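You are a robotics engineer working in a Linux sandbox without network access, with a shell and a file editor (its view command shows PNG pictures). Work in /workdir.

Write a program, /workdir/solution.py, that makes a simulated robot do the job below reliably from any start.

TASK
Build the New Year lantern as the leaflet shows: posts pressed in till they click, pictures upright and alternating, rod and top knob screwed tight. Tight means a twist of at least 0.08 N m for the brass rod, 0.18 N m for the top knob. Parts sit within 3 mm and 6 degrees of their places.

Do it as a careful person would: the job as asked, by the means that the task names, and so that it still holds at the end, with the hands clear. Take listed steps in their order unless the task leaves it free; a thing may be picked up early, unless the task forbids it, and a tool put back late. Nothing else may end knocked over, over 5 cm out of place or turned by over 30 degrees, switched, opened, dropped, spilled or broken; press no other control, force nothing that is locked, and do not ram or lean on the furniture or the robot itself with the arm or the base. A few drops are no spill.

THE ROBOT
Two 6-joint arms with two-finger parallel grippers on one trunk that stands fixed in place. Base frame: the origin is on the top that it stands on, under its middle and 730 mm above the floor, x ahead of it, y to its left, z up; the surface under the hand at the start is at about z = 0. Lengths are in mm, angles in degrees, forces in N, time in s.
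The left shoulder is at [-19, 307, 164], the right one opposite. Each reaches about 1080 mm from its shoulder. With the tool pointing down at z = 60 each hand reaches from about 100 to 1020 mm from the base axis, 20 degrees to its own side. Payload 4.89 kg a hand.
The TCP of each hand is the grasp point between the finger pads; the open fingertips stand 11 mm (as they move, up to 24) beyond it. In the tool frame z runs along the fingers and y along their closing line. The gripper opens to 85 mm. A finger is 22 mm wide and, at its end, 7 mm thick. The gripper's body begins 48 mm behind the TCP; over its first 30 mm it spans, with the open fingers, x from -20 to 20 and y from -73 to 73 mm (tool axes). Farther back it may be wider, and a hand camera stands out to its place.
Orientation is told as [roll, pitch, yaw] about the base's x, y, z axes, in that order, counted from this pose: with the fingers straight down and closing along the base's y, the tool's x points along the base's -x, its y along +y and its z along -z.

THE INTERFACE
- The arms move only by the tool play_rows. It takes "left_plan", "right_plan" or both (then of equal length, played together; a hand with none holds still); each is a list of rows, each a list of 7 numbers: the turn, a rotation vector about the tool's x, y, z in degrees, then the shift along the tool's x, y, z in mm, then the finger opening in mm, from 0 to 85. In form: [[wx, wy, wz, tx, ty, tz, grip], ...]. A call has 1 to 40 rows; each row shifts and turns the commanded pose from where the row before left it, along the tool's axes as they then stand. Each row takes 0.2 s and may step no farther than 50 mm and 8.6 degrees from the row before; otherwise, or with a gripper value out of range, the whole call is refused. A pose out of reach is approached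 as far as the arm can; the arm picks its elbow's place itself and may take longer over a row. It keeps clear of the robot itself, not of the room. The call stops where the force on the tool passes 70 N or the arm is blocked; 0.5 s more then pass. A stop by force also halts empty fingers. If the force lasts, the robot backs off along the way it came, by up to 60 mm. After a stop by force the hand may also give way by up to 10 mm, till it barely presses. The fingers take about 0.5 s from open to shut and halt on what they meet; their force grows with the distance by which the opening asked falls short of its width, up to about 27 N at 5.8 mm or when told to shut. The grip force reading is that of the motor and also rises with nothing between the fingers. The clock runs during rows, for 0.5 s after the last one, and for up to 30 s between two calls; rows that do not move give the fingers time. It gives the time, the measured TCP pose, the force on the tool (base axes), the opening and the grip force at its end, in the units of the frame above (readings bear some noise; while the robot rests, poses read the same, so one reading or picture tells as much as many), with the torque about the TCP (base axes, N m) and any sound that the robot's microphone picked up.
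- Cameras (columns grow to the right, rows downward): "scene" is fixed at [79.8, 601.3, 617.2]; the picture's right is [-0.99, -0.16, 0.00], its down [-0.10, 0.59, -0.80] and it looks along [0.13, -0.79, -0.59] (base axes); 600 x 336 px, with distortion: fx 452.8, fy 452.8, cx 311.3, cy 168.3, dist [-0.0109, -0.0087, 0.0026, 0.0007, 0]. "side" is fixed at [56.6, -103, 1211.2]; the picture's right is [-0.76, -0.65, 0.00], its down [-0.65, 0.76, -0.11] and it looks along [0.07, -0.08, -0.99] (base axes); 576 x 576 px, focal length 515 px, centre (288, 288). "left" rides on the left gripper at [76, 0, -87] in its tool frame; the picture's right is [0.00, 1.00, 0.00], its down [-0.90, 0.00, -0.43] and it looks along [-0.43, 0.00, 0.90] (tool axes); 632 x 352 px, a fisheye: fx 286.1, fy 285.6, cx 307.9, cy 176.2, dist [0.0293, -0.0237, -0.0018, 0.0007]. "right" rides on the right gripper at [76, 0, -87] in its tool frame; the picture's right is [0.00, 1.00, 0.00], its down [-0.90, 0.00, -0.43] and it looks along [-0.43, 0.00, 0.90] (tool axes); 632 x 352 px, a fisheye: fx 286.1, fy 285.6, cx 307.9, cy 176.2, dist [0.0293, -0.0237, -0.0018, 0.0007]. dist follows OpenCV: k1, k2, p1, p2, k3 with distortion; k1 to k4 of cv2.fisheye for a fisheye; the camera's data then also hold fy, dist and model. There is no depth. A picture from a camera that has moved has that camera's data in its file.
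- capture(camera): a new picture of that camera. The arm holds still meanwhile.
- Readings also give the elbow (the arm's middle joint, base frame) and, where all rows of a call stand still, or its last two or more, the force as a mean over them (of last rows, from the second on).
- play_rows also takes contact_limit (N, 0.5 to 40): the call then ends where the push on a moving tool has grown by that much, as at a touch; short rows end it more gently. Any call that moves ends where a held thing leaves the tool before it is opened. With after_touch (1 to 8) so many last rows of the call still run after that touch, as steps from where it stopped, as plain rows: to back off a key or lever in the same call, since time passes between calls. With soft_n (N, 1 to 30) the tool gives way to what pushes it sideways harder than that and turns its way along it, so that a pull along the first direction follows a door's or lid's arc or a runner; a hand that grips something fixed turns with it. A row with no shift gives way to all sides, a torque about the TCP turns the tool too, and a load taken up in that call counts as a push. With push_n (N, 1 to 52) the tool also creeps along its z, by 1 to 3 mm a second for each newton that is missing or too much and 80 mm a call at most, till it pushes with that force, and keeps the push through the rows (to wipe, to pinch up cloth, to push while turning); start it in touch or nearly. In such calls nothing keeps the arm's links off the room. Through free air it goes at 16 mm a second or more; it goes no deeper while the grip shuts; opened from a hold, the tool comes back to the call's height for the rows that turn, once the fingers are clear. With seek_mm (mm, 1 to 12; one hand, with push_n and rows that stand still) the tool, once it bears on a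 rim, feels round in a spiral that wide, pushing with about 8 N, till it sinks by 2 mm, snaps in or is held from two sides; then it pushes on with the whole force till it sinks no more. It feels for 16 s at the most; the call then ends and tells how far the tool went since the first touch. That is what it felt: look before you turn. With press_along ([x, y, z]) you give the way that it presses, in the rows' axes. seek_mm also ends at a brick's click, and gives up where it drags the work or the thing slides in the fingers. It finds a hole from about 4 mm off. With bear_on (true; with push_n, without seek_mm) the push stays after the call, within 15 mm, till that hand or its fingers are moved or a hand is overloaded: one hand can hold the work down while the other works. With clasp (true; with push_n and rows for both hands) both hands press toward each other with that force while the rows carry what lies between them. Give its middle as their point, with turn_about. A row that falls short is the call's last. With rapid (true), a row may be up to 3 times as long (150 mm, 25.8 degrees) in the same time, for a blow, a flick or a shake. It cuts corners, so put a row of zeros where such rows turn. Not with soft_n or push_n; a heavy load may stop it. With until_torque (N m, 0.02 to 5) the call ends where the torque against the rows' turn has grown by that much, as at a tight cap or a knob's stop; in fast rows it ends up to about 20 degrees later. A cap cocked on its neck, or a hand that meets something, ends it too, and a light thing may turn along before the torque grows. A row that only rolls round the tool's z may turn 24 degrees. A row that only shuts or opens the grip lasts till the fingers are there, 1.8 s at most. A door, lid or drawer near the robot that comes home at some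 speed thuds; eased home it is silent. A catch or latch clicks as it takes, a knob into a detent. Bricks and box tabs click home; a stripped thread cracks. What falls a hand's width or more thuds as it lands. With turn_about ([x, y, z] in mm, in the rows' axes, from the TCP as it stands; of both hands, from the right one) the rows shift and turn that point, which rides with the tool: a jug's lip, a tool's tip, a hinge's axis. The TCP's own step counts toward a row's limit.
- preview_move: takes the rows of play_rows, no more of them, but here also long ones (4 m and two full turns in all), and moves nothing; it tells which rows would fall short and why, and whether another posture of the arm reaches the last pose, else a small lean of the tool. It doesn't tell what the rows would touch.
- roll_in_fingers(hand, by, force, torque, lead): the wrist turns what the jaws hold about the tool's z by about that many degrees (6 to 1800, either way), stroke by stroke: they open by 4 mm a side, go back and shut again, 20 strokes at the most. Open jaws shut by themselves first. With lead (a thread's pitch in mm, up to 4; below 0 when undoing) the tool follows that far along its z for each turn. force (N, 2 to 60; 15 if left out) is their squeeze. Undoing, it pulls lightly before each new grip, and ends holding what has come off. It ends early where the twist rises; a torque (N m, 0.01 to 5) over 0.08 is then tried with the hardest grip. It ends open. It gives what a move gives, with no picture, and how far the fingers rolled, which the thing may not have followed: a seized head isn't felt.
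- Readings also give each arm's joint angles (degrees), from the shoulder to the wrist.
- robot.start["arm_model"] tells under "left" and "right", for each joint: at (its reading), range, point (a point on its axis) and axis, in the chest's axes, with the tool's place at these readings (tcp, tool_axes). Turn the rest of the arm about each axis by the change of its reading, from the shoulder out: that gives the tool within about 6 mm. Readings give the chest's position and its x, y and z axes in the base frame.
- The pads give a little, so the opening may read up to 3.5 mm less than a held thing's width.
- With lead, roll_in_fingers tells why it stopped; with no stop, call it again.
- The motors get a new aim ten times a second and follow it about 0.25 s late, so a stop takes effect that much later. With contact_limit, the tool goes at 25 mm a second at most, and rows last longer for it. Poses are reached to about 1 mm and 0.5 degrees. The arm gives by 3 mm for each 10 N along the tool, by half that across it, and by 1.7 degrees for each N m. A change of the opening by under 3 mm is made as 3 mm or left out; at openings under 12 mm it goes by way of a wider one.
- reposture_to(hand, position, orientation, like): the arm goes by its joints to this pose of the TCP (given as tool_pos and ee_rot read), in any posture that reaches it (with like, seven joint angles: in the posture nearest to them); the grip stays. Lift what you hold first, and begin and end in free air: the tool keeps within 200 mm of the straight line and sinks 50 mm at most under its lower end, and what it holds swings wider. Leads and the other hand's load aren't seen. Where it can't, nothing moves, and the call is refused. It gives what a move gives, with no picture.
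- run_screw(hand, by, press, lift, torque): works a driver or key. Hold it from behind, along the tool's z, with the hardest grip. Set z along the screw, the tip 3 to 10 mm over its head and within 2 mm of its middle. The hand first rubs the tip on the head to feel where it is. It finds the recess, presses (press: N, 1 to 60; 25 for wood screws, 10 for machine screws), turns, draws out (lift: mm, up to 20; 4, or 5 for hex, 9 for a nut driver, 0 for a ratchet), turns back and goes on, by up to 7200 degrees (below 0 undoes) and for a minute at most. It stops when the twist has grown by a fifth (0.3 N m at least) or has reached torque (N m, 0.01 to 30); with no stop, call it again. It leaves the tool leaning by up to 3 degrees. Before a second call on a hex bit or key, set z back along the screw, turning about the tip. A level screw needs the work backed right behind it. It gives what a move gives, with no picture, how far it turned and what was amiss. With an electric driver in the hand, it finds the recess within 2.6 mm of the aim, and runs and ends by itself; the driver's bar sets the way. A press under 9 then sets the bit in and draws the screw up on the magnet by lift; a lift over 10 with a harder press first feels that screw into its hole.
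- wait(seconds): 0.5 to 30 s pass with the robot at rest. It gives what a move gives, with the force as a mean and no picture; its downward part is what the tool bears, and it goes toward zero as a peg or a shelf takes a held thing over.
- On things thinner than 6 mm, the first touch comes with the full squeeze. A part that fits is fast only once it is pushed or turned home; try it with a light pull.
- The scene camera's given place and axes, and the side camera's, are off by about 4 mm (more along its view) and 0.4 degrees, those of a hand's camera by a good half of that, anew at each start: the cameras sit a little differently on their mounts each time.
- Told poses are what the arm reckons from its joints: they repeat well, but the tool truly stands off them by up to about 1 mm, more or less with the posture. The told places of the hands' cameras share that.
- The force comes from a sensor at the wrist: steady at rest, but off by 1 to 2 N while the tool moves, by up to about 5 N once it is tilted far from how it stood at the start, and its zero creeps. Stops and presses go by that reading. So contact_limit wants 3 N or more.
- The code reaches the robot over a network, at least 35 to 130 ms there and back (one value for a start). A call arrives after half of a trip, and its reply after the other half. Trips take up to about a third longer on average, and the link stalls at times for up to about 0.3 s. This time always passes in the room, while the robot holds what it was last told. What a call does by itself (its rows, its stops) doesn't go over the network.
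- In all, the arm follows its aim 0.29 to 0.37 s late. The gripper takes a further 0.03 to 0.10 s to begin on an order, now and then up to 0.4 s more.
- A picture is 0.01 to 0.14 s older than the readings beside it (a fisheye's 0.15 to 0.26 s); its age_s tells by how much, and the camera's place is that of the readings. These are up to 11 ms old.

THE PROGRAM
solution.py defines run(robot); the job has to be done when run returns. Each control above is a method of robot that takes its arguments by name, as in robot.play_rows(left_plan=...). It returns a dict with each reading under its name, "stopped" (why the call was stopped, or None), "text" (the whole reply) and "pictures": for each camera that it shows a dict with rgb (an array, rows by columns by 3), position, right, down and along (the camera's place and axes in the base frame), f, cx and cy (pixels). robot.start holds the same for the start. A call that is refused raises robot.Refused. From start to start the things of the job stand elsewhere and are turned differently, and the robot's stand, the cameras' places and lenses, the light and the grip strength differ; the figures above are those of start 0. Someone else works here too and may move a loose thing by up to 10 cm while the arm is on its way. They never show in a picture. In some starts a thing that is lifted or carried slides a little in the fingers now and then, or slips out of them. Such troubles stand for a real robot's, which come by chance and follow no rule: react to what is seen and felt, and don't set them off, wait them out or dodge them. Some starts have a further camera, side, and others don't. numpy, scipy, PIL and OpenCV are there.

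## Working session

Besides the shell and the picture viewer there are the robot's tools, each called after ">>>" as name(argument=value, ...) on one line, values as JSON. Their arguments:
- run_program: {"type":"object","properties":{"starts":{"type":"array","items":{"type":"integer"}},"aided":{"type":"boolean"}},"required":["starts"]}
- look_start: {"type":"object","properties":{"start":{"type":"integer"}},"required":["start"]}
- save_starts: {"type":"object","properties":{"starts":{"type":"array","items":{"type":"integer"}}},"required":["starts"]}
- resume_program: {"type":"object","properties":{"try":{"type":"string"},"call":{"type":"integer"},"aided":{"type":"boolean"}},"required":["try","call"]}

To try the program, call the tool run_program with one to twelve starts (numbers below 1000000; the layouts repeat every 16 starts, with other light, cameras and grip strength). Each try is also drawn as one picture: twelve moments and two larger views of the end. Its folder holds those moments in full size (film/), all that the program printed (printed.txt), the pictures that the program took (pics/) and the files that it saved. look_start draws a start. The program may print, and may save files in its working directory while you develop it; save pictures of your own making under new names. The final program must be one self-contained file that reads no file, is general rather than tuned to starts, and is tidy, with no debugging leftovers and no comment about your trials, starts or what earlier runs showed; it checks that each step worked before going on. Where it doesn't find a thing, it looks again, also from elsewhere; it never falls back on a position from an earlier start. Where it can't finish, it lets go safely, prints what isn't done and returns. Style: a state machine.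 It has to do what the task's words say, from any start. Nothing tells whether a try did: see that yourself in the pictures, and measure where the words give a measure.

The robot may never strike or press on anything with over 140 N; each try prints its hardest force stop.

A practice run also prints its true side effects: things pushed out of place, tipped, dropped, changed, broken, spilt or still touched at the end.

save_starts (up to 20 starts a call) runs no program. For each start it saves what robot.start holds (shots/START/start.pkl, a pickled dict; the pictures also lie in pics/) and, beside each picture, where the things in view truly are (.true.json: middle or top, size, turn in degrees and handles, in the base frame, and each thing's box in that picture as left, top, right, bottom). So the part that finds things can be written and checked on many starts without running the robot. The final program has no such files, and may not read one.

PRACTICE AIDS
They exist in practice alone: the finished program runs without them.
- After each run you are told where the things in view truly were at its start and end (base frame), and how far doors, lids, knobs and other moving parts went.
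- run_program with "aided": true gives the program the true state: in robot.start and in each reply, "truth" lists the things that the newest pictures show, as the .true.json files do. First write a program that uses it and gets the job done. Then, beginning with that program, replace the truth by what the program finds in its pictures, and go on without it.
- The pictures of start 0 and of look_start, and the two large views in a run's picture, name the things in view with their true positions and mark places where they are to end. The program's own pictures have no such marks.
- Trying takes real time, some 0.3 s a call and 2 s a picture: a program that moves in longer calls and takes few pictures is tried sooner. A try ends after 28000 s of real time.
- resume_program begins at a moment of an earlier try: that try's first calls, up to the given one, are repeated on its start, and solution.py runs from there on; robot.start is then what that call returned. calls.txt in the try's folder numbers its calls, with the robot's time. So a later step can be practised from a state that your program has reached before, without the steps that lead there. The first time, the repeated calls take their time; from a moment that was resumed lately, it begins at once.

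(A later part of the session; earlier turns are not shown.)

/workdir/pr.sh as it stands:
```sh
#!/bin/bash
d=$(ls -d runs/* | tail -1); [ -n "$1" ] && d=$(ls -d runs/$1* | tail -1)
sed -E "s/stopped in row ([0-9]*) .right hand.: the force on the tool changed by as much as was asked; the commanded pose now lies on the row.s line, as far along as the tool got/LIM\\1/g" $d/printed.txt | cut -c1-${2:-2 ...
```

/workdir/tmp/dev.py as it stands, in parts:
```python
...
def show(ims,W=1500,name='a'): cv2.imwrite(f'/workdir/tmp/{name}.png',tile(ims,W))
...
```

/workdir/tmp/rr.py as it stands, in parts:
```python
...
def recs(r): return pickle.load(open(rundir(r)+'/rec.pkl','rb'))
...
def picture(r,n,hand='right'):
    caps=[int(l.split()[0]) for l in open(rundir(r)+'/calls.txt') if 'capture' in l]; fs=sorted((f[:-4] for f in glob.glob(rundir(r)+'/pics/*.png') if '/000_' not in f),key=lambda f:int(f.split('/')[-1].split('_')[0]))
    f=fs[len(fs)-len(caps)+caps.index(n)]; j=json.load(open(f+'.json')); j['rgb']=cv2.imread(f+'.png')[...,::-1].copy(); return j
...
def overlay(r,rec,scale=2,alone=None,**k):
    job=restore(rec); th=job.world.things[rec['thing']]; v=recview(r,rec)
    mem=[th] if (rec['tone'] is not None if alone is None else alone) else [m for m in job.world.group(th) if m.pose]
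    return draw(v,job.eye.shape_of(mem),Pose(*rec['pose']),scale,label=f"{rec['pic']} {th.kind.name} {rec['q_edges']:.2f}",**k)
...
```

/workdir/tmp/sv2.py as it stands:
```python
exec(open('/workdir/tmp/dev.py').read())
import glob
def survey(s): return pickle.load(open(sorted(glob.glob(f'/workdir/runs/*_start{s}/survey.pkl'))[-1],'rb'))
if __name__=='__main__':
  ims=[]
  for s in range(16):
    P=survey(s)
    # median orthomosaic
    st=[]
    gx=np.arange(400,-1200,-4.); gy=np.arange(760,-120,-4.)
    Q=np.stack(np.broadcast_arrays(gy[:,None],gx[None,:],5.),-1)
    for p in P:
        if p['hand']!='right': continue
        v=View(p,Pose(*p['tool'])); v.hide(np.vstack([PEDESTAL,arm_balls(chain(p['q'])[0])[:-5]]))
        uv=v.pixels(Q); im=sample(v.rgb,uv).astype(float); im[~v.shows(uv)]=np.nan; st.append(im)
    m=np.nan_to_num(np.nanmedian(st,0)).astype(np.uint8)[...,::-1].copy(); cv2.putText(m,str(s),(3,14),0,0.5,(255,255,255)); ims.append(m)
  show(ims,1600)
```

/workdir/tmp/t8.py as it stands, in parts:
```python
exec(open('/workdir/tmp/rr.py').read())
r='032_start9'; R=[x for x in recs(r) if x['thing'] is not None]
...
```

```bash
cd /workdir && ./pr.sh 034_start10 200 | sed -n 1,112p
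```

```text
[0 0s] wake cpu 0
[11 14s] survey cpu 0
[29 58s]   stock roof 402,-898 0.67; crown 410,-398 0.80; base 318,-662 0.76; rack 206,-390 0.34; stand 106,-798 0.33; shade 314,-210 0.61; light 26,-1050 0.54; jade  178,-998 0.61; top k 546,-978 0.6
[29 58s] clear_rack cpu 29
[31 85s]   see rack ok q 0.68 tone None moved [0.8 0.2 0. ] 0.0 
[31 85s]   see blossom pane ok q 0.88 tone 0.74 moved [-0.3  0.1  0. ] 0.1 err [-3.7 -1.5 -0. ] yaw -0 tilt 0.3/0
[34 92s]   grasp blossom pane gap 4.0 F [-0.1 -1.7 -0.4] off [-0.1 -0.5  0.3]
[40 116s]   see rack ok q 0.70 tone None moved [-0.6  0.5  0. ] -0.5 
[40 116s] clear_rack cpu 38
[40 116s] place_base cpu 38
[40 116s]   site [ 348. -660.    0.] 1.16
[40 116s] fetch cpu 78
[40 116s]   move base [ 319.4 -661.6    0. ] z [  0.   0. -10.] to [ 348. -660.    0.] z [  0.   0. -10.] merit 1.30 w 8
[42 151s]   see base ok q 0.56 tone 0.95 moved [-1.2  2.1  0. ] -0.3 err [-1.8 -4.6 -0.5] yaw -0 tilt 0.0/0
[45 157s]   grasp base gap 7.5 F [-1.1  1.1 -0.3] off [ 0.1 -0.2  0.1]
[46 159s] bring cpu 78
[48 165s] fit cpu 78
[49 169s]   stop: stopped in row 18 (right hand): LIM F [ 0.5 -1.1 -3.1] p [ 347.8 -659.6   53.1]
[49 169s]   lower [-0.1  0.1  0.1] F [ 0.5 -1.1 -3.1]
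[51 173s] check cpu 78
[52 173s]   see base ok q 0.65 tone 0.84 moved [-0.5 -1.5  0. ] 2.8 err [-2.5  3.5 -0.5] yaw 0 tilt 0.0/0
[52 173s] calibrate cpu 78
[67 202s]   see base ok q 0.57 tone 0.87 moved [-0.9  0.2  0. ] -0.2 err [-3.4  3.8 -0.5] yaw -0 tilt 0.0/0
[67 202s]   calibrate q 0.92 mount [ 0.7  2.6 -0.4] [-4.  0.  1.] err [-0.2  0.  -0.5] yaw -0 tilt 0.0/0
[67 202s] next_step cpu 79
[67 202s] fetch cpu 81
[67 202s]   move rod [ 119.2 -851.8    5. ] z [  0.   0. -10.] to [ 349.8 -665.    34. ] z [  0.   0. -10.] merit 1.30 w 14
[69 206s]   see stand ok q 0.54 tone None moved [2.9 9.3 0. ] 0.3 
[69 206s]   see rod ok q 0.59 tone 0.88 moved [0. 0. 0.] 0.0 err [-0.6  0.6  0.5] yaw 0 tilt 0.0/0
[72 213s]   grasp rod gap 14.0 F [ 0.  -0.3  0.5] off [ 0.  0. -0.]
[73 214s] bring cpu 81
[75 221s]   see rod ok q 0.73 tone 0.61 moved [ 0.2 -0.2  0.1] 0.0 err [-0.2  0.7  0.6] yaw 0 tilt 0.2/0
[75 221s]   see rod ok q 0.76 tone 0.61 moved [ 0.6 -1.  -0. ] 0.0 err [0.1 0.2 0.5] yaw 0 tilt 0.2/0
[75 221s]   see base ok q 0.96 tone 0.91 moved [-0.2 -0.2  0. ] 0.0 err [-0.4 -0.1 -0.5] yaw -0 tilt 0.0/0
[77 227s]   stop: stopped in row 15 (right hand): LIM F [ 0.4 -0.3  0.3] p [ 369.5 -655.7  169.1]
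[77 227s]   lower [ 0.5 -0.1  0.5] F [ 0.4 -0.3  0.3]
[79 229s]   see rod ok q 0.69 tone 0.72 moved [ 0.3 -0.3 -0. ] -0.0 err [-0.2 -0.5 -0.8] yaw 0 tilt 0.4/1
[80 231s] fit cpu 81
[81 234s]   lower [ 0.8  0.3 -0.8] F [ 1.  -0.2  2.6]
[81 234s] tighten cpu 81
[82 294s]   screw None [ 349.8 -665.6  172.2] {'right_torque': [0.12, 0.1, 0.0], 'right_finger_gap': 22.0, 'fingers rolled': 1050.0}
[83 363s]   screw None [ 349.6 -665.5  168.1] {'right_torque': [0.13, 0.06, 0.01], 'right_finger_gap': 22.0, 'fingers rolled': 1080.0}
[84 383s]   screw the twist at the wrist rose to the torque asked for [ 349.9 -665.9  167.1] {'right_torque': [0.19, 0.04, 0.01], 'right_finger_gap': 22.0, 'fingers rolled': 25.0}
[86 387s] check cpu 81
[87 387s]   see base ok q 0.87 tone None moved [-0.6  0.9  0. ] -8.5 err [-0.1 -0.2 -0.5] yaw -1 tilt 0.0/0
[87 387s]   see rod NO q 0.81 tone 0.39 moved [ 0.5  0.1 -2.6] 0.0 err [ 0.3 -0.3 -3.4] yaw 0 tilt 0.1/0
[87 387s]   check rod False 0.0
Trouble: the rod does not seem to sit in its place.
[87 387s] recover cpu 81
[88 390s] search cpu 81
[94 404s]   cand rod 1.15 q 0.78 tone 0.55 at [ 349.5 -663.8  112.8] z [-0. -0.  1.] err [ 0.5  0.2 -1.2] yaw 0 tilt 0.3/0
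[94 404s]   cand rod 1.15 q 0.78 tone 0.55 at [ 349.5 -663.8  112.8] z [-0. -0.  1.] err [ 0.5  0.2 -1.2] yaw 0 tilt 0.3/0
[94 404s]   cand rod 1.13 q 0.74 tone 0.0 at [ 341.6 -656.2   15.4] z [0.9 0.4 0.1] err [ -7.4   7.8 -98.6] yaw 0 tilt 85.0/0
[100 416s]   cand rod 1.17 q 0.60 tone 0.0 at [ 328.4 -667.    -2. ] z [-0.1  1.  -0.1] err [ -20.6   -3.  -116. ] yaw 0 tilt 94.0/0
[100 416s]   cand rod 1.08 q 0.74 tone 0.48 at [ 349.2 -663.5  112.4] z [-0. -0.  1.] err [ 0.2  0.5 -1.6] yaw 0 tilt 0.5/0
[100 416s]   cand rod 1.08 q 0.74 tone 0.48 at [ 349.2 -663.5  112.4] z [-0. -0.  1.] err [ 0.2  0.5 -1.6] yaw 0 tilt 0.5/0
[107 431s]   stop: stopped in row 5 (right hand): the force on the tool passed its limit at 85 N (the readings are from after the F [0.7 1.3 3.4] p [ 332.5 -703.2  135.9]
[111 437s]   cand rod 0.89 q 0.51 tone 0.49 at [ 344.9 -652.8  150. ] z [0.1 0.4 0.9] err [21.9 22.2 30. ] yaw 0 tilt 23.7/5
[111 437s]   cand rod 0.87 q 0.47 tone 0.52 at [ 344.8 -652.5  148.8] z [-0.1 -0.4 -0.9] err [21.8 22.5 28.8] yaw 0 tilt 154.6/5
[111 437s]   cand rod 0.83 q 0.42 tone 0.55 at [ 345.1 -652.7  143.5] z [-0.2 -0.6 -0.8] err [22.1 22.3 23.5] yaw 0 tilt 143.6/5
[111 437s] resume cpu 86
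[111 437s] next_step cpu 86
[111 437s] fetch cpu 87
[111 437s]   move rod [ 336.3 -686.9   69.9] z [-1. -4. -9.] to [ 348.9 -664.2   34. ] z [  0.   0. -10.] merit 1.30 w 14
[114 450s]   see rod NO q 0.30 tone 0.13 moved [-2.5 -0.1  0. ] 6.0 err [ 5.9 26.2 35.9] yaw 0 tilt 24.0/0
[117 456s]   grasp rod gap 0.0 F [ 0.  -1.2  0. ] off [-0.5 -0.1  0.1]
Trouble: the rod is not between the fingers.
[119 459s] recover cpu 87
[120 462s] search cpu 87
[126 473s]   cand rod 0.95 q 0.47 tone None at [ 348.6 -666.1    2.5] z [-0.6  0.8 -0.1] err [  15.6   11.9 -111.5] yaw 0 tilt 95.0/0
[126 473s]   cand rod 0.94 q 0.43 tone 0.0 at [ 364.7 -661.8    7. ] z [ 0.4 -0.9  0. ] err [  31.7   16.2 -107. ] yaw 0 tilt 90.0/0
[126 473s]   cand rod 0.92 q 0.41 tone 0.0 at [ 328.5 -690.4    7. ] z [-0.9  0.5  0. ] err [  -4.5  -12.4 -107. ] yaw 0 tilt 90.0/0
[129 480s]   stop: stopped in row 3 (right hand): the force on the tool passed its limit at 71 N (the readings are from after the F [ 3.1 -0.8  3.8] p [ 363.8 -667.1  114.6]
[135 490s]   cand rod 0.92 q 0.45 tone 0.74 at [ 351.2 -666.9  185. ] z [0.2 0.1 1. ] err [14.2 39.1 71. ] yaw 0 tilt 13.4/0
[135 490s]   cand rod 0.89 q 0.50 tone 0.5 at [ 328.7 -676.2  157.6] z [-0.  -0.1 -1. ] err [-8.3 29.8 43.6] yaw 0 tilt 175.0/0
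[135 490s]   cand rod 0.81 q 0.44 tone 0.48 at [ 333.  -669.9  155.4] z [-0.   0.1  1. ] err [-4.  36.1 41.4] yaw 0 tilt 5.0/0
[145 508s]   cand rod 1.55 q 0.44 tone 0.0 at [ 328.  -673.3  -14.5] z [ 1.   0.1 -0.3] err [  -8.    33.7 -128.5] yaw 0 tilt 106.7/0
[145 508s]   cand rod 1.39 q 0.38 tone 0.0 at [ 338.4 -666.6    7. ] z [-0.8  0.6  0. ] err [   2.4   40.4 -107. ] yaw 0 tilt 90.0/0
[145 508s]   cand rod 1.39 q 0.38 tone 0.0 at [ 345.8 -650.5    7. ] z [ 0.9 -0.4  0. ] err [   9.8   56.5 -107. ] yaw 0 tilt 90.0/0
[148 522s]   stop: stopped in row 13 (right hand): the force on the tool passed its limit at 76 N (the readings are from after th F [-2.6 -1.1  4.6] p [ 340.4 -677.2  110.9]
[149 524s]   stop: stopped in row 6 (right hand): the force on the tool passed its limit at 82 N (the readings are from after the F [-3.1 -0.2  3. ] p [ 343.1 -686.4  115.2]
[150 526s]   stop: stopped in row 9 (right hand): the force on the tool passed its limit at 78 N (the readings are from after the F [-1.8 -3.5  5.5] p [ 346.5 -685.2  116.5]
[155 534s]   cand rod 1.11 q 0.62 tone 0.61 at [ 353.8 -687.6  157.2] z [-0.6  0.1  0.8] err [ -6.2 -24.6  24.2] yaw 0 tilt 34.8/21
[155 534s]   cand rod 1.10 q 0.64 tone 0.0 at [ 341.4 -683.6    7. ] z [-1.  0.  0.] err [ -18.6  -20.6 -126. ] yaw 0 tilt 90.0/21
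[155 534s]   cand rod 0.89 q 0.54 tone 0.0 at [ 324.1 -648.1   -7.6] z [ 0.9  0.3 -0.2] err [ -35.9   14.9 -140.6] yaw 0 tilt 102.1/21
[155 534s] resume cpu 97
[155 534s] next_step cpu 97
[155 534s] fetch cpu 98
[155 534s]   move rod [ 402.3 -699.9   85.4] z [ 6. -1. -8.] to [ 348.9 -664.2   34. ] z [  0.   0. -10.] merit 1.30 w 14
Trouble: the arm did not get through.
[156 542s] recover cpu 98
[157 545s] resume cpu 98
[157 545s] next_step cpu 98
[157 545s] fetch cpu 99
[157 545s]   move rod [ 402.3 -699.9   85.4] z [ 6. -1. -8.] to [ 348.9 -664.2   34. ] z [  0.   0. -10.] merit 1.30 w 14
[159 547s]   see rod NO q 0.30 tone 0.34 moved [ 1.4  2.9 -0.1] -6.1 err [-6.8 -6.  42.5] yaw 0 tilt 35.5/0
[162 553s]   grasp rod gap 0.0 F [0.7 1.2 0.6] off [-0.2  0.2  0.1]
Trouble: the rod is not between the fingers.
[164 556s] recover cpu 99
[165 559s] search cpu 99
[171 574s]   cand rod 1.10 q 0.69 tone 0.0 at [ 434.6 -873.3    5.1] z [-0.7  0.7  0.1] err [  71.6 -200.3 -108.9] yaw 0 tilt 84.5/0
[171 574s]   cand rod 1.02 q 0.59 tone 0.0 at [ 335.3 -647.6    7.3] z [-0.8 -0.6 -0.1] err [ -27.7   25.4 -106.7] yaw 0 tilt 94.4/0
[171 574s]   cand rod 1.00 q 0.54 tone 0.0 at [ 432.3 -875.2    7. ] z [-0.7  0.7  0. ] err [  69.3 -202.2 -107. ] yaw 0 tilt 90.0/0
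[177 587s]   cand rod 0.79 q 0.56 tone 0.66 at [ 347.7 -684.6  155.5] z [-0.6  0.2  0.8] err [-15.3 -11.6  41.5] yaw 0 tilt 37.0/0
[177 587s]   cand rod 0.79 q 0.56 tone 0.66 at [ 347.7 -684.6  155.5] z [-0.6  0.2  0.8] err [-15.3 -11.6  41.5] yaw 0 tilt 37.0/0
[177 587s]   cand rod 0.75 q 0.37 tone None at [ 409.6 -888.    13.5] z [ 0.5 -0.9  0. ] err [  46.6 -215.  -100.5] yaw 0 tilt 87.3/0
[177 587s] resume cpu 102
[177 587s] next_step cpu 102
[177 587s] fetch cpu 103
[177 587s]   move rod [ 398.3 -699.3   85.7] z [ 6. -2. -8.] to [ 348.9 -664.2   34. ] z [  0.   0. -10.] merit 1.30 w 14
[179 593s]   see rod NO q 0.25 tone 0.19 moved [ 1.1  2.6 -0.2] -2.0 err [-14.   -6.7  40.9] yaw 0 tilt 37.4/0
[182 599s]   grasp rod gap 0.0 F [1.3 1.1 1.2] off [-0.2 -0.1 -0.1]
```

```bash
cd /workdir && cat tmp/rr.py; cat ex/dbg.py
```

```text
exec(open('/workdir/tmp/off.py').read())
import json
def rundir(r): return sorted(glob.glob(f'/workdir/runs/{r}*'))[-1]
def recs(r): return pickle.load(open(rundir(r)+'/rec.pkl','rb'))
def restore(rec):
    class F: start=pickle.load(open('/workdir/shots/2/start.pkl','rb'))
    job=Job(F); W=job.world
    e=Rotation.from_matrix(rec['tool'][1]@TOOL_DOWN).as_euler('xyz',degrees=True)
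    job.arm.reply=dict(F.start,**{'right_tool_pos':rec['tool'][0],'right_ee_rot':e,'right_joint angles':rec['q'],'right_finger_gap':rec['gap']}); job.arm.aim=job.arm.tool; job.arm.opening=rec['opening']
    for t,(h,s) in zip(W.things,rec['things']):
        t.holder=None if h is None else job.arm if h=='arm' else W.things[h]; t.seat=s and Pose(*s)
        if h=='arm': job.arm.held=t
    W.clutter,W.fixed,job.table_edge=rec['clutter'],rec['fixed'],rec['edge']; job.tracks=rec.get('tracks',NO_SOLIDS); job.homes={W.things[k]:Pose(*p) for k,p in (rec['home'] or {}).items()}; job.eye.mount=Pose(*rec['mount'])
    return job
def picture(r,n,hand='right'):
    caps=[int(l.split()[0]) for l in open(rundir(r)+'/calls.txt') if 'capture' in l]; fs=sorted((f[:-4] for f in glob.glob(rundir(r)+'/pics/*.png') if '/000_' not in f),key=lambda f:int(f.split('/')[-1].split('_')[0]))
    f=fs[len(fs)-len(caps)+caps.index(n)]; j=json.load(open(f+'.json')); j['rgb']=cv2.imread(f+'.png')[...,::-1].copy(); return j
def recview(r,rec):
    v=View(picture(r,rec['pic']),Pose(*rec['tool']),rec['gap'],Pose(*rec['mount'])); v.hide(np.vstack([MAST,arm_bulk(rec['q'])])); return v
def overlay(r,rec,scale=2,alone=None,**k):
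    job=restore(rec); th=job.world.things[rec['thing']]; v=recview(r,rec)
    mem=[th] if (rec['tone'] is not None if alone is None else alone) else [m for m in job.world.group(th) if m.pose]
    return draw(v,job.eye.shape_of(mem),Pose(*rec['pose']),scale,label=f"{rec['pic']} {th.kind.name} {rec['q_edges']:.2f}",**k)
if sys.argv[0].endswith('rr.py'):
    r=sys.argv[1]; want=set(map(int,sys.argv[2:]))
    show([overlay(r,x) for x in recs(r) if x['thing'] is not None and x['pic'] in want],1600)


# ======== debugging hooks
import pickle, time, traceback, sys, os
np.set_printoptions(precision=1, suppress=True, linewidth=200)
D = dict(calls=0, truth=[], t=0, n=0, job=None, takes={})
NAMES = {'base': 'lantern base', 'crown': 'lantern crown', 'roof': 'lantern roof', 'rod': 'brass rod', 'post': 'lantern post'}
SABOTAGE = {}
class Spy:
    def __init__(s, robot): s._r = robot; s.start = robot.start; s.Refused = robot.Refused
    def __getattr__(s, name):
        f = getattr(s._r, name)
        def g(**k):
            if name == 'play_rows' and D.get('drop') is not None and len(k['right_plan']) > 4:
                rows = k['right_plan']; n = int(D.pop('drop') * (len(rows) - 3)); g0 = rows[0][6]; wide = min(85, D['job'].arm.gap + 14); say('  SABOTAGE row', n, 'of', len(rows))
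                k['right_plan'] = rows[:n] + [row[:6] + [wide] for row in rows[n:n + 2]] + [[0] * 6 + [wide]] * 2 + [[0] * 6 + [g0]] * 3
            r = f(**k); D['calls'] += 1; D['t'] = r.get('t', D['t'])
            if name == 'capture': D['truth'] = r.get('truth', []); D['pic'] = D['calls']
            return r
        return g
def dump(job):
    W = job.world; ix = lambda h: None if h is None else 'arm' if h is job.arm else W.things.index(h)
    return dict(things=[(ix(t.holder), t.seat and (t.seat.p, t.seat.R)) for t in W.things], tool=(job.arm.tool.p, job.arm.tool.R), q=job.arm.joints,
                mount=(job.eye.mount.p, job.eye.mount.R), clutter=W.clutter, fixed=W.fixed, edge=job.table_edge, tracks=job.tracks,
                home={W.things.index(h): (p.p, p.R) for h, p in job.homes.items()}, gap=job.arm.gap, opening=job.arm.opening, calls=D['calls'], truth=D['truth'])
def say(*a): print(f"[{D['calls']} {D['t']:.0f}s]", *a)
def off_truth(thing, pose):
    c = pose((0, 0, thing.kind.height / 2)); T = [t for t in D['truth'] if t['name'] == NAMES.get(thing.kind.name, thing.kind.name)]
    if not T: return ''
    t = min(T, key=lambda t: norm(vec(t['centre']) - c)); per = 360 / thing.kind.fold if thing.kind.fold else 0
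    return f"err {c - t['centre']} yaw {wrap(pose.yaw - t['yaw'], per) if per else 0:.0f} tilt {pose.tilt:.1f}/{t['tilt']}"
REC = []
def note(tag, *a):
    if tag == 'play':
        r = a[0].reply
        if r['stopped']: say('  stop:', r['stopped'][:110].replace('the force on the tool changed by as much as was asked', 'LIM').split('; the comm')[0], 'F', a[0].force, 'p', a[0].tool.p)
        if 'heard' in r['text']: say('  ', r['text'][r['text'].index('heard'):][:40].split('\n')[0])
    elif tag == 'measure':
        thing, pose, on_edges, tone, views, shape, found = a
        say(f"  see {thing.kind.name} {'ok' if found else 'NO'} q {on_edges:.2f} tone {tone if tone is None else round(tone, 2)} moved {pose.p - thing.pose.p} {wrap(pose.yaw - thing.pose.yaw):.1f}", off_truth(thing, pose))
        REC.append(dict(dump(D['job']), thing=D['job'].world.things.index(thing), pose=(pose.p, pose.R), q_edges=on_edges, tone=tone, pic=D['pic'], state=D['state']))
    elif tag == 'candidates':
        thing, centre, reach, guesses, views, found = a
        for merit, seen in found[:3]:
            say(f"  cand {thing.kind.name} {merit:.2f} q {seen.on_edges:.2f} tone {seen.tone and round(seen.tone, 2)} at {seen.pose(thing.kind.middle)} z {seen.pose.R[:, 2]}", off_truth(thing, seen.pose))
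        REC.append(dict(dump(D['job']), thing=None, state='cand', what=D['job'].world.things.index(thing), centre=centre, reach=reach, guesses=[(g.p, g.R) for g in guesses], views=[v.rec for v in views], found=[(m, (s.pose.p, s.pose.R), s.on_edges, s.tone) for m, s in found]))
    elif tag == 'calibrate': say('  calibrate q %.2f' % a[2], 'mount', a[3].p, np.round(rotvec_of(a[3].R) * 10) , off_truth(a[0], a[1]))
    elif tag == 'grasp': say('  grasp', a[0].kind.name, 'gap', a[2].gap, 'F', a[2].force, 'off', a[2].tool.p - a[2].aim.p)
    elif tag == 'lower': say('  lower', a[0].tool.p - a[1].p, 'F', a[0].force)
    elif tag == 'screw': say('  screw', a[0].reply['stopped'], a[0].tool.p, {k: v for k, v in a[0].reply.items() if 'roll' in k or k in ('right_torque', 'right_finger_gap')})
    elif tag == 'stock': D.setdefault('stock', {})[a[0].kind.name] = f"{a[0].kind.name[:5]} {a[1].p[0]:.0f},{a[1].p[1]:.0f} {a[2]:.2f}"
    elif tag == 'site': say('  site', a[0], round(a[1], 2))
    elif tag == 'move':
        t = a[0].pose @ a[1].grip.tool; g = a[1].goal @ a[1].grip.tool
        say('  move', a[0].kind.name, a[0].pose.p, 'z', np.round(t.R[:, 2] * 10), 'to', a[1].goal.p, 'z', np.round(g.R[:, 2] * 10), 'merit %.2f' % a[1].merit, 'w', a[1].grip.width)
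    elif tag == 'check': say('  check', a[0].kind.name, a[1], '%.1f' % a[2])
    elif tag == 'state':
        D['job'], D['state'] = a[0], a[1].__name__
        if D.get('stock'): say('  stock', '; '.join(D.pop('stock').values()))
        say(D['state'], f'cpu {time.process_time():.0f}')
        REC.append(dict(dump(a[0]), state=D['state'], thing=None))
    else: say('  ' + tag, *a)
_snap = Eye.snap
def snap(self, hand='right'):
    view = _snap(self, hand)
    view.rec = dict(pic=D['pic'], tool=(view.tool.p, view.tool.R), gap=self.arm.gap, q=self.arm.joints, mount=(self.mount.p, self.mount.R))
    return view
Eye.snap = snap
_take = Hand.take
def take(self, thing, grip, way_in):
    _take(self, thing, grip, way_in)
    name = thing.kind.name; n = D['takes'][name] = D['takes'].get(name, 0) + 1
    how = D['plan'].get((name, n))
    D['drop'] = how
Hand.take = take
_run = run
def run(robot):
    D['plan'] = SABOTAGE.get(int(os.getcwd().split('start')[-1]), {})
    try: _run(Spy(robot))
    except Exception: traceback.print_exc(file=sys.stdout)
    finally: pickle.dump(REC, open('rec.pkl', 'wb'))
```

```bash
cd /workdir && cat src/c_view.py | sed -n 1,150p; cat tmp/off.py
```

```text
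# ---------------------------------------------------------------- pictures and outlines

CAMERA_MOUNT = Pose((76, 0, -87), Rotation.from_matrix([[0, -0.903, -0.43], [1, 0, 0], [0, -0.43, 0.903]]).as_matrix())


COLOURS = ("wood", "red", "dark", "gold", "green", "white", "cream")


def ramp(value, none, full):
    return np.clip((value - none) / (full - none), 0, 1)


def colour_shares(rgb, usable):
    """How much each pixel looks like each of the job's colours, judged against the table's wood."""
    logs = np.log(cv2.GaussianBlur(rgb.astype(np.float32), (0, 0), 0.7) + 6)
    hues = np.dstack([logs[..., 0] - logs[..., 1], logs[..., 1] - logs[..., 2], logs[..., 1]])
    wood, pool = vec(0.15, 0.27, 4.9), hues[::3, ::3][usable[::3, ::3] > 0]
    for window in (1.0, 0.6, 0.6):
        alike = pool[np.all(np.abs(pool - wood) < (0.11 * window, 0.14 * window, 0.8), 1)]
        wood = np.median(alike, 0) if len(alike) > 200 else wood
    red, yellow, light = np.moveaxis(hues - wood.astype(np.float32), 2, 0)
    tint = red - 0.4 * yellow
    scarlet = ramp(tint, 0.2, 0.35) * ramp(light + red, -0.6, -0.35)
    gold = ramp(yellow - 0.9 * np.maximum(red, 0), 0.2, 0.4)
    return np.dstack([
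        ramp(np.abs(tint), 0.09, 0.05) * ramp(yellow, -0.14, -0.09) * ramp(yellow, 0.3, 0.2) * ramp(light, -1.4, -1.1),
        scarlet, ramp(tint, 0.06, 0.14) * ramp(light + red, -0.1, -0.35) * (1 - scarlet) * (1 - gold), gold,
        ramp(red, -0.18, -0.3) * ramp(yellow, -0.25, -0.15),
        ramp(yellow, -0.07, -0.12) * ramp(np.abs(red + 0.08), 0.14, 0.09) * ramp(light, -0.6, -0.3),
        ramp(tint, -0.02, -0.045) * ramp(red, -0.25, -0.18) * ramp(yellow, -0.15, -0.1) * ramp(yellow, 0.4, 0.3)])


class View:
    """A hand camera's picture, which maps between points and pixels."""

    def __init__(self, picture, tool, opening=85.0, mount=CAMERA_MOUNT):
        self.rgb = np.asarray(picture["rgb"])
        self.focal = vec(picture["f"], picture.get("fy", picture["f"]))
        self.centre = vec(picture["cx"], picture["cy"])
        self.bend = vec(picture["dist"])
        self.tool = tool
        self.camera = tool @ mount
        self.tones = cv2.GaussianBlur(np.sqrt(self.rgb.astype(np.float32) / 255), (0, 0), 0.6)
        rows, columns = np.indices(self.rgb.shape[:2])
        self.open = (np.hypot(columns - self.centre[0], rows - self.centre[1]) < 1.07 * self.focal[0]).astype(np.uint8)
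        self.open[:3] = self.open[-3:] = self.open[:, :3] = self.open[:, -3:] = 0
        self.hide(placed(tool, np.vstack([HAND_BODY[:2], hand_balls(opening)[len(HAND_BODY):]])), 3)

    def colours(self):
        return colour_shares(self.rgb, self.open).astype(np.float32)

    def hide(self, balls, margin=0.0):
        """Marks the pixels that these balls cover as telling nothing."""
        local = (balls[:, :3] - self.camera.p) @ self.camera.R
        away = np.linalg.norm(local, axis=1)
        for pixel, size, ahead in zip(self.pixels(balls[:, :3]), (balls[:, 3] + margin) / away, local[:, 2] / away):
            if size < 1 and ahead > 0.17:
                cv2.circle(self.open, tuple(int(round(c)) for c in pixel),
                           int(1.08 * self.focal[0] * math.asin(size)) + 1, 0, -1)

    def distortion(self, angle):
        return 1 + np.polyval(vec(self.bend[::-1], 0), angle ** 2)

    def pixels(self, points, camera=None):
        camera = camera or self.camera
        local = (np.asarray(points, float) - camera.p) @ camera.R
        out = np.hypot(local[..., 0], local[..., 1]) + 1e-9
        angle = np.minimum(np.arctan2(out, local[..., 2]), 1.4)
        return local[..., :2] * (angle * self.distortion(angle) / out)[..., None] * self.focal + self.centre

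    def rays(self, pixels):
        offset = (np.asarray(pixels, float) - self.centre) / self.focal
        bent = np.hypot(offset[..., 0], offset[..., 1]) + 1e-9
        angle = bent
        for _ in range(8):
            angle = bent / self.distortion(np.minimum(angle, 1.4))
        local = np.concatenate([offset * (np.sin(angle) / bent)[..., None], np.cos(angle)[..., None]], -1)
        return local @ self.camera.R.T

    def on_level(self, pixels, z):
        rays = self.rays(pixels)
        return self.camera.p + rays * ((z - self.camera.p[2]) / rays[..., 2])[..., None]

    def shows(self, pixels):
        return sample(self.open, pixels, cv2.INTER_NEAREST) > 0


def sample(image, pixels, method=cv2.INTER_LINEAR):
    """The image's values at any array of pixels; zero outside it."""
    spots = np.asarray(pixels, np.float32).reshape(-1, 2)
    padded = np.resize(spots, (len(spots) // 1024 + 1, 1024, 2))
    values = cv2.remap(image, padded, None, method).reshape(-1, *image.shape[2:])
    return values[:len(spots)].reshape(*np.shape(pixels)[:-1], *image.shape[2:])


# An outline has a row for each sample of an edge: its point, its tangent, the direction across it, and
# 1 where the picture gets lighter in that direction, -1 where darker, 0 where it may do either.

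def segment(a, b, across, lighter=0, spacing=3.0):
    a, b = vec(a), vec(b)
    count = max(2, round(norm(b - a) / spacing))
    points = a + (b - a) * (np.arange(count)[:, None] + 0.5) / count
    return np.c_[points, np.tile(vec(unit(b - a), across, lighter), (count, 1))]


def circle(radius, z, lighter=0, centre=(0, 0), count=24):
    out = np.array([heading(360 * k / count) for k in range(count)])
    return np.c_[vec(centre[:2], z) + radius * out, np.cross(UP, out), out, np.full(count, lighter)]


def rectangle(half_x, half_y, z, lighter=0, spacing=3.0):
    return np.vstack([segment((-half_x, s * half_y, z), (half_x, s * half_y, z), (0, s, 0), lighter, spacing)
                      for s in (-1, 1)] +
                     [segment((s * half_x, -half_y * 0.7, z), (s * half_x, half_y * 0.7, z), (s, 0, 0), lighter, spacing)
                      for s in (-1, 1)])


def moved(pose, outline):
    return np.c_[pose(outline[:, :3]), outline[:, 3:6] @ pose.R.T, outline[:, 6:9] @ pose.R.T, outline[:, 9]]


def sixfold(outline):
    return np.vstack([moved(flat((0, 0), 60 * k), outline) for k in range(6)])


def hexagon(radius, z, lighter=0, spacing=5.0):
    return sixfold(segment(radius * heading(0) + z * UP, radius * heading(60) + z * UP, heading(30), lighter, spacing))


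def flanks(eye, radius, low, high, centre=(0, 0), lighter=0, spacing=4.0):
    """The two lines along which an upright cylinder's side turns away from the eye."""
    towards = vec(eye[:2], 0) - vec(centre[:2], 0)
    spread = math.degrees(math.acos(min(1.0, radius / (norm(towards) + 1e-9))))
    outs = [heading(bearing(towards) + s * spread) for s in (-1, 1)]
    return np.vstack([segment(vec(centre[:2], low) + radius * out, vec(centre[:2], high) + radius * out, out,
                              lighter, spacing) for out in outs])


def facing(outline, eye, sign=1):
    """The samples whose outward direction points to the eye's side, or with sign -1 away from it."""
    return outline[sign * np.sum((eye - outline[:, :3]) * outline[:, 6:9], 1) > 0]


def in_picture(view, outline):
    """Pixels and unit normals of an outline that is given in the base frame."""
    pixels = view.pixels(outline[:, :3])
    along = unit(view.pixels(outline[:, :3] + 0.2 * outline[:, 3:6]) - pixels)
__name__='x'
exec(open('/workdir/tmp/sv2.py').read())
import time
LOG=[]
def note(*a): LOG.append(a)
class FR:
    def __init__(s,st,P):
        s.start=pickle.load(open(f'/workdir/shots/{st}/start.pkl','rb')); p=P[-1]; s.start['right_joint angles']=list(p['q']); s.start['left_joint angles']=list(p['ql'])
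def mkview(p):
    v=View(p,Pose(*p['tool']),85,CAMERA_MOUNT); v.hide(np.vstack([MAST,arm_bulk(p['q']),arm_bulk(p['ql'])*(1,-1,1,1)])); return v
def truth(P):
    T={}
    for p in P:
        for t in p['truth']: T[(t['name'],tuple(t['centre']))]=t
    return list(T.values())
def stock(s,fresh=False):
    import os
    P=survey(s); job=Job(FR(s,P)); job.world.fixed=np.vstack([MAST,left_arm_balls(P[-1]['ql'])]); f=f'/workdir/tmp/stock{s}.pkl'
    if fresh or not os.path.exists(f):
        job.views=[mkview(p) for p in P]; job.take_stock(); pickle.dump(([(t.seat.p,t.seat.R) if t.seat else None for t in job.world.things],job.world.clutter,job.table_edge),open(f,'wb'))
    else:
        seats,job.world.clutter,job.table_edge=pickle.load(open(f,'rb'))
        for t,q in zip(job.world.things,seats): t.seat=q and Pose(*q)
    return job,P
def mapimg(job,label='',k=0.25,extra=()):
    im=np.full((220,400,3),255,np.uint8); px=lambda x,y:(int((420-y)*k),int((780-x)*k))
    def dr(sol,col,fill):
        for x,y,c,s_,hx,hy,r,lo,hi in sol:
            if r>0: cv2.circle(im,px(x,y),max(1,int(r*k)),col(hi),fill)
            else:
                pts=np.array([px(x+a*hx*c-b*hy*s_,y+a*hx*s_+b*hy*c) for a,b in ((1,1),(1,-1),(-1,-1),(-1,1))])
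                cv2.fillPoly(im,[pts],col(hi)) if fill<0 else cv2.polylines(im,[pts],True,col(hi))
    dr(job.world.clutter,lambda h:(int(max(0,230-h*.7)),)*3,-1); dr(job.world.known(),lambda h:(0,0,200) if h>80 else (200,80,0),1)
    for e in extra: dr(e,lambda h:(0,170,0),1)
    cv2.circle(im,px(60,-420),int(222*k),(0,160,255)); cv2.circle(im,px(60,-420),int(84*k),(0,160,255),-1); cv2.putText(im,label,(3,14),0,0.5,(0,0,255),2); cv2.rectangle(im,(0,0),(399,219),(0,0,0)); return im
```

```bash
cd /workdir && ./pr.sh 034_start1 190 | sed -n 270,325p; python tmp/rr.py 034_start10 87; cp tmp/a.png tmp/a10.png
```

```text
Trouble: the post is not between the fingers.
[360 1096s] recover cpu 137
[361 1099s] search cpu 137
[367 1110s]   cand post 1.16 q 0.62 tone 0.48 at [ 528.8 -472.    12.7] z [-0.4 -0.9 -0. ] err [ 66.8 -49.  -61.3] yaw 0 tilt 91.0/0
[367 1110s]   cand post 1.09 q 0.47 tone 0.45 at [ 558.1 -435.1   53.4] z [ 0. -0.  1.] err [ 96.1 -12.1 -20.6] yaw 0 tilt 2.2/0
[367 1110s]   cand post 1.09 q 0.48 tone 0.42 at [ 565.1 -432.6   61.3] z [-0.  0. -1.] err [103.1  -9.6 -12.7] yaw 0 tilt 177.0/0
[373 1127s]   cand post 1.07 q 0.46 tone 0.0 at [ 536.9 -461.3    7. ] z [0.3 0.9 0. ] err [ 74.9 -38.3 -67. ] yaw 0 tilt 90.0/0
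[373 1127s]   cand post 1.04 q 0.40 tone 0.68 at [ 535.9 -459.8   10.7] z [ 0.4  0.9 -0. ] err [ 73.9 -36.8 -63.3] yaw 0 tilt 92.6/0
[373 1127s]   cand post 1.01 q 0.53 tone 0.69 at [ 564.1 -453.3  144.7] z [ 0.1  0.  -1. ] err [102.1 -30.3  70.7] yaw 0 tilt 175.3/0
[379 1145s]   cand post 1.39 q 0.45 tone 0.71 at [ 575.2 -441.3   58.5] z [0. 0. 1.] err [113.2 -18.3 -15.5] yaw 0 tilt 0.0/0
[379 1145s]   cand post 1.22 q 0.39 tone 0.67 at [ 577.2 -436.2   58.5] z [0. 0. 1.] err [115.2 -13.2 -15.5] yaw 0 tilt 0.0/0
[379 1145s]   cand post 1.16 q 0.50 tone 0.72 at [ 573.2 -442.2   59.7] z [-0.  0. -1.] err [111.2 -19.2 -14.3] yaw 0 tilt 178.4/0
[389 1165s]   cand post 1.41 q 0.48 tone 0.54 at [ 568.6 -429.9   60.1] z [-0.   0.1  1. ] err [106.6  -6.9 -13.9] yaw 0 tilt 4.4/0
[389 1165s]   cand post 1.39 q 0.49 tone 0.49 at [ 569.2 -430.5   58.5] z [0. 0. 1.] err [107.2  -7.5 -15.5] yaw 0 tilt 0.0/0
[389 1165s]   cand post 1.28 q 0.49 tone 0.65 at [ 573.1 -439.9   58. ] z [-0. -0. -1.] err [111.1 -16.9 -16. ] yaw 0 tilt 178.4/0
[396 1194s]   cand post 1.29 q 0.36 tone 0.64 at [ 570.8 -450.2   58.5] z [0. 0. 1.] err [108.8 -27.2 -15.5] yaw 0 tilt 0.0/0
[396 1194s]   cand post 1.16 q 0.39 tone 0.71 at [ 576.2 -450.4   57.3] z [-0. -0. -1.] err [114.2 -27.4 -16.7] yaw 0 tilt 178.7/0
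[396 1194s]   cand post 0.69 q 0.40 tone 0.39 at [ 570.8 -424.5   58.5] z [0. 0. 1.] err [108.8  -1.5 -15.5] yaw 0 tilt 0.0/0
[403 1213s]   cand post 1.32 q 0.42 tone 0.65 at [ 504.5 -702.2    7. ] z [-0. -1.  0.] err [  42.5 -279.2  -67. ] yaw 0 tilt 90.0/0
[403 1213s]   cand post 1.29 q 0.44 tone 0.54 at [ 504.5 -702.3    7. ] z [0. 1. 0.] err [  42.5 -279.3  -67. ] yaw 0 tilt 90.0/0
[403 1213s]   cand post 1.29 q 0.39 tone 0.64 at [ 502.  -703.4   13.7] z [-0.1 -1.   0.1] err [  40.  -280.4  -60.3] yaw 0 tilt 83.5/0
[415 1258s]   cand post 1.57 q 0.58 tone 0.0 at [ 151.5 -659.4    1.1] z [ 0.6  0.8 -0.2] err [-243.5 -246.4  -31.9] yaw 0 tilt 102.1/90
[415 1258s]   cand post 1.28 q 0.58 tone 0.01 at [ 163.9 -632.6    7. ] z [0.5 0.9 0. ] err [-231.1 -219.6  -26. ] yaw 0 tilt 90.0/90
[415 1258s]   cand post 1.26 q 0.35 tone 0.0 at [ 188.7 -635.6    3.2] z [ 0.9  0.5 -0.1] err [-206.3 -222.6  -29.8] yaw 0 tilt 97.4/90
[422 1285s]   cand post 1.31 q 0.71 tone 1.0 at [ 327.6 -451.6   80.6] z [-0.1 -0.3  0.9] err [-67.4 -38.6  47.6] yaw 0 tilt 19.0/90
[422 1285s]   cand post 1.31 q 0.71 tone 1.0 at [ 327.6 -451.6   80.6] z [-0.1 -0.3  0.9] err [-67.4 -38.6  47.6] yaw 0 tilt 19.0/90
[422 1285s]   cand post 0.86 q 0.50 tone 0.0 at [ 153.8 -676.5    7. ] z [0.7 0.7 0. ] err [-241.2 -263.5  -26. ] yaw 0 tilt 90.0/90
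[422 1285s] resume cpu 157
[422 1285s] next_step cpu 157
[422 1285s] fetch cpu 161
[422 1285s]   move post [ 335.  -434.    25.2] z [-1. -4. -9.] to [ 466.2 -493.2   17.7] z [-1.  7. -7.] merit 1.27 w 14
[424 1296s]   see post ok q 0.43 tone 0.94 moved [1.4 0.5 0. ] 6.1 err [-63.5 -38.2  47.8] yaw 0 tilt 18.3/90
[427 1302s]   grasp post gap 0.0 F [-0.6  0.8  0.3] off [-0.1 -0.2  0.1]
Trouble: the post is not between the fingers.
[429 1305s] recover cpu 161
[429 1305s] search cpu 161
[435 1316s]   cand post 1.20 q 0.52 tone 0.57 at [ 465.  -639.1   12.3] z [-0.9  0.5  0.1] err [   3.  -216.1  -61.7] yaw 0 tilt 83.4/0
[435 1316s]   cand post 1.18 q 0.61 tone 0.75 at [ 541.6 -418.1  125.2] z [-0.3  0.4  0.9] err [79.6  4.9 51.2] yaw 0 tilt 30.3/0
[435 1316s]   cand post 1.16 q 0.58 tone 0.34 at [ 467.5 -638.3    2.8] z [ 0.9 -0.5 -0. ] err [   5.5 -215.3  -71.2] yaw 0 tilt 91.2/0
[441 1332s]   cand post 1.33 q 0.49 tone 0.62 at [ 465.7 -639.9    7. ] z [-0.9  0.5  0. ] err [   3.7 -216.9  -67. ] yaw 0 tilt 90.0/0
[441 1332s]   cand post 1.27 q 0.46 tone 0.55 at [ 465.9 -640.4   14.2] z [-0.8  0.5  0.2] err [   3.9 -217.4  -59.8] yaw 0 tilt 80.6/0
[441 1332s]   cand post 1.25 q 0.50 tone 0.62 at [ 465.6 -639.9    7. ] z [-0.9  0.5  0. ] err [   3.6 -216.9  -67. ] yaw 0 tilt 90.0/0
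[441 1332s] resume cpu 164
[441 1332s] next_step cpu 164
[441 1332s] unblock cpu 164
Trouble: the post cannot be taken as it seems to lie.
[441 1332s] recover cpu 164
[441 1332s] search cpu 164
[447 1345s]   cand post 1.39 q 0.45 tone 0.7 at [ 572.1 -445.2   58.5] z [0. 0. 1.] err [110.1 -22.2 -15.5] yaw 0 tilt 0.0/0
[447 1345s]   cand post 1.29 q 0.51 tone 0.52 at [ 505.2 -710.8    3.4] z [-0.1  1.   0.2] err [  43.2 -287.8  -70.6] yaw 0 tilt 81.2/0
[447 1345s]   cand post 1.28 q 0.35 tone 0.75 at [ 575.  -569.4   58.5] z [0. 0. 1.] err [ 113.  -146.4  -15.5] yaw 0 tilt 0.0/0
[453 1364s]   cand post 1.32 q 0.40 tone 0.69 at [ 575.  -441.8   58.5] z [0. 0. 1.] err [113.  -18.8 -15.5] yaw 0 tilt 0.0/0
[453 1364s]   cand post 1.12 q 0.44 tone 0.38 at [ 579.4 -418.9   58.5] z [0. 0. 1.] err [117.4   4.1 -15.5] yaw 0 tilt 0.0/0
[453 1364s]   cand post 1.07 q 0.40 tone 0.57 at [ 572.8 -452.7   57.3] z [-0.  0. -1.] err [110.8 -29.7 -16.7] yaw 0 tilt 178.8/0
[459 1378s]   cand post 1.32 q 0.54 tone 0.49 at [ 503.1 -708.2    7. ] z [-0. -1.  0.] err [  41.1 -285.2  -67. ] yaw 0 tilt 90.0/0
[459 1378s]   cand post 1.27 q 0.51 tone 0.43 at [ 503.2 -702.2    7. ] z [0. 1. 0.] err [  41.2 -279.2  -67. ] yaw 0 tilt 90.0/0
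```

```bash
cd /workdir && sed -i 's#\[ -n "\$1" \] \&\& d=\$(ls -d runs/\$1\* | tail -1)#[ -n "$1" ] \&\& d=$(ls -d runs/$1* | tail -1); [ -d "runs/$1" ] \&\& d=runs/$1#' pr.sh && sed -i "s#^def rundir(r): return .*#def rundir(r): return f'/workdir/runs/{r}' if glob.glob(f'/workdir/runs/{r}') else sorted(glob.glob(f'/workdir/runs/{r}*'))[-1]#" tmp/rr.py && ./pr.sh 034_start1 190 | sed -n 272,324p; python tmp/rr.py 034_start10 87;  cp tmp/a.png tmp/a10.png
```

```text
[302 910s]   see base ok q 0.72 tone None moved [ 0.2 -0.2  0. ] 0.1 err [ 0.3 -0.6 -0.5] yaw 0 tilt 0.0/0
[302 910s]   see blossom pane ok q 0.98 tone 0.88 moved [-0.   0.   0.9] 0.0 err [-0.5  0.   0.6] yaw 0 tilt 0.1/0
[302 910s]   check blossom pane True 0.9
[302 910s] next_step cpu 94
[302 910s] fetch cpu 94
[302 910s]   move bamboo pane [ 213.4 -184.     6. ] z [-1. -3. -9.] to [ 442.8 -305.2   22.4] z [-3.  1. -9.] merit 1.27 w 4
[304 918s]   see rack ok q 0.54 tone None moved [0.  0.8 0. ] 0.4 
[304 918s]   see bamboo pane NO q 0.33 tone 0.0 moved [ 2.  10.5  0. ] -0.0 err [38.4  2.  -0. ] yaw 1 tilt 0.2/3
Trouble: the bamboo pane is not where it was.
[304 918s] recover cpu 94
[304 918s] search cpu 94
[310 928s]   cand bamboo pane 1.79 q 0.86 tone 0.81 at [ 236.  -100.8   28. ] z [-0.3 -1.   0. ] err [ 0.   0.2 -1. ] yaw -27 tilt 87.3/93
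[310 928s]   cand bamboo pane 1.77 q 0.85 tone 0.8 at [ 235.6 -100.6   28. ] z [ 0.3  1.  -0. ] err [-0.4  0.4 -1. ] yaw -41 tilt 92.7/93
[310 928s]   cand bamboo pane 1.31 q 0.41 tone 0.55 at [241.3 -97.9  78.5] z [-0.3 -0.4 -0.9] err [ 5.3  3.1 49.5] yaw -0 tilt 151.8/93
[316 940s]   cand bamboo pane 1.39 q 0.59 tone 0.64 at [ 242.4 -111.2   71.5] z [-0.   0.4 -0.9] err [  6.4 -10.2  42.5] yaw -2 tilt 159.3/93
[316 940s]   cand bamboo pane 1.32 q 0.88 tone 0.69 at [ 236.3 -100.9   29.9] z [-0.3 -1.   0.1] err [0.3 0.1 0.9] yaw 6 tilt 86.8/93
[316 940s]   cand bamboo pane 1.26 q 0.51 tone 0.58 at [ 232.5 -122.4   44.1] z [-0.2 -0.9  0.3] err [ -3.5 -21.4  15.1] yaw -2 tilt 74.4/93
[316 940s] resume cpu 97
[316 940s] next_step cpu 97
[316 940s] fetch cpu 99
[316 940s]   move bamboo pane [ 245.5 -133.3  130.4] z [-5.  4. -7.] to [355.5   6.6   2. ] z [-4. -7. -5.] merit 1.13 w 52
[318 950s]   see bamboo pane NO q 0.32 tone 0.34 moved [-2.6  0.3 -0.5] -0.4 err [  3.5 -10.   42. ] yaw -2 tilt 159.3/93
[321 956s]   grasp bamboo pane gap 48.5 F [-0.8  0.5  0.1] off [-0.2 -0.   0.1]
Trouble: the bamboo pane is not between the fingers.
[323 959s] recover cpu 99
[324 962s] search cpu 99
[330 973s]   cand bamboo pane 1.27 q 0.50 tone 0.58 at [ 239.4 -105.9   33. ] z [-0.3 -0.9  0.3] err [ 3.4 -4.9  4. ] yaw -3 tilt 72.6/93
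[330 973s]   cand bamboo pane 1.24 q 0.50 tone 0.58 at [ 239.4 -106.    32.8] z [ 0.3  0.9 -0.3] err [ 3.4 -5.   3.8] yaw -3 tilt 107.8/93
[330 973s]   cand bamboo pane 1.09 q 0.40 tone 0.61 at [ 236.3 -101.6   63. ] z [-0. -0. -1.] err [ 0.3 -0.6 34. ] yaw -5 tilt 179.1/93
[336 985s]   cand bamboo pane 1.38 q 0.73 tone 0.71 at [ 231.2 -117.1   30.7] z [-0.3 -1.   0.1] err [ -4.8 -16.1   1.7] yaw 8 tilt 86.8/93
[336 985s]   cand bamboo pane 1.37 q 0.73 tone 0.71 at [ 231.2 -117.1   30.7] z [ 0.3  1.  -0.1] err [ -4.8 -16.1   1.7] yaw 8 tilt 93.2/93
[336 985s]   cand bamboo pane 1.05 q 0.37 tone 0.56 at [ 227.5 -129.3   64.3] z [-0.  0. -1.] err [ -8.5 -28.3  35.3] yaw -5 tilt 179.1/93
[336 985s] resume cpu 102
[336 985s] next_step cpu 102
[336 985s] fetch cpu 105
[336 985s]   move bamboo pane [ 178.3 -175.5    6. ] z [ 1.  3. -9.] to [ 442.8 -305.2   22.4] z [-3.  1. -9.] merit 1.27 w 4
[339 999s]   see rack ok q 0.55 tone None moved [-0.4  0.1  0. ] -0.2 
[339 999s]   see bamboo pane ok q 0.85 tone 0.49 moved [1.2 6.2 0. ] -0.0 err [ 1.8  4.8 -0. ] yaw 0 tilt 0.3/3
[342 1006s]   grasp bamboo pane gap 4.1 F [ 0.6 -0.5  0.4] off [-0.   0.   0.4]
[343 1008s] bring cpu 105
[346 1015s]   see bamboo pane NO q 0.92 tone 0.31 moved [ -0.3  -0.  -23.9] 0.3 err [ -5.4   2.7 -24.5] yaw 0 tilt 0.4/0
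[346 1015s]   see bamboo pane NO q 0.76 tone 0.25 moved [-1.4  0.2  0. ] 0.1 err [-5.5  2.5 -0.6] yaw 0 tilt 0.6/0
Trouble: the bamboo pane is not seen in the fingers.
[346 1015s] recover cpu 105
[346 1015s] resume cpu 105
[346 1015s] next_step cpu 105
[346 1015s] fetch cpu 105
[346 1015s]   move bamboo pane [ 443.2 -304.5  149.4] z [-3.  1. -9.] to [ 442.8 -305.2   22.4] z [-3.  1. -9.] merit 1.27 w 4
[346 1015s] bring cpu 105
[349 1018s]   see bamboo pane NO q 0.96 tone 0.26 moved [ -0.4   0.3 -22.8] -0.2 err [ -5.4   2.5 -22.7] yaw -0 tilt 0.3/0
[349 1018s]   see bamboo pane NO q 0.81 tone 0.15 moved [-1.   0.9  0. ] -0.0 err [-5.2  2.4  0. ] yaw 0 tilt 0.6/0
Trouble: the bamboo pane is not seen in the fingers.
[349 1018s] recover cpu 105
```

View /workdir/tmp/a10.png

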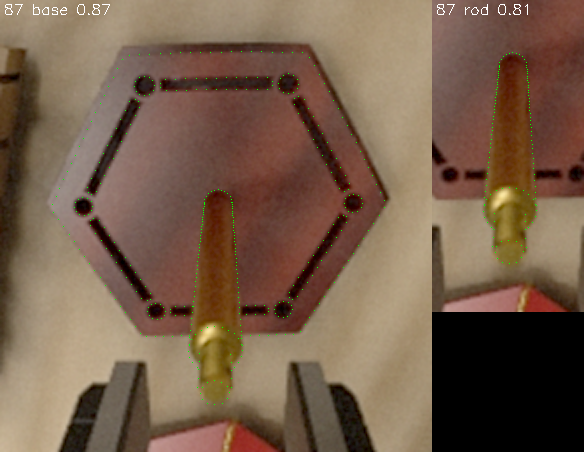

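```bash
cd /workdir && cat > tmp/ov.py <<'E'
import sys
args=sys.argv[1:]; sys.argv=['x']
exec(open('/workdir/tmp/rr.py').read())
ims=[]
for a in args:
    r,*ns=a.split(':'); r=r if '_' in r else '034_start'+r
    R=recs(r)
    for n in ns:
        if n.endswith('f'):
            im=picture(r,int(n[:-1]))['rgb'][...,::-1].copy(); cv2.putText(im,a.split(':')[0]+' '+n,(3,14),0,0.5,(255,255,255),1); ims.append(im)
        else: ims+=[overlay(r,x) for x in R if x['thing'] is not None and x['pic']==int(n)]
show(ims,1600)
E
python tmp/ov.py 1:346:346f:364 8:486:486f 6:386
```

```text
(no output)
```

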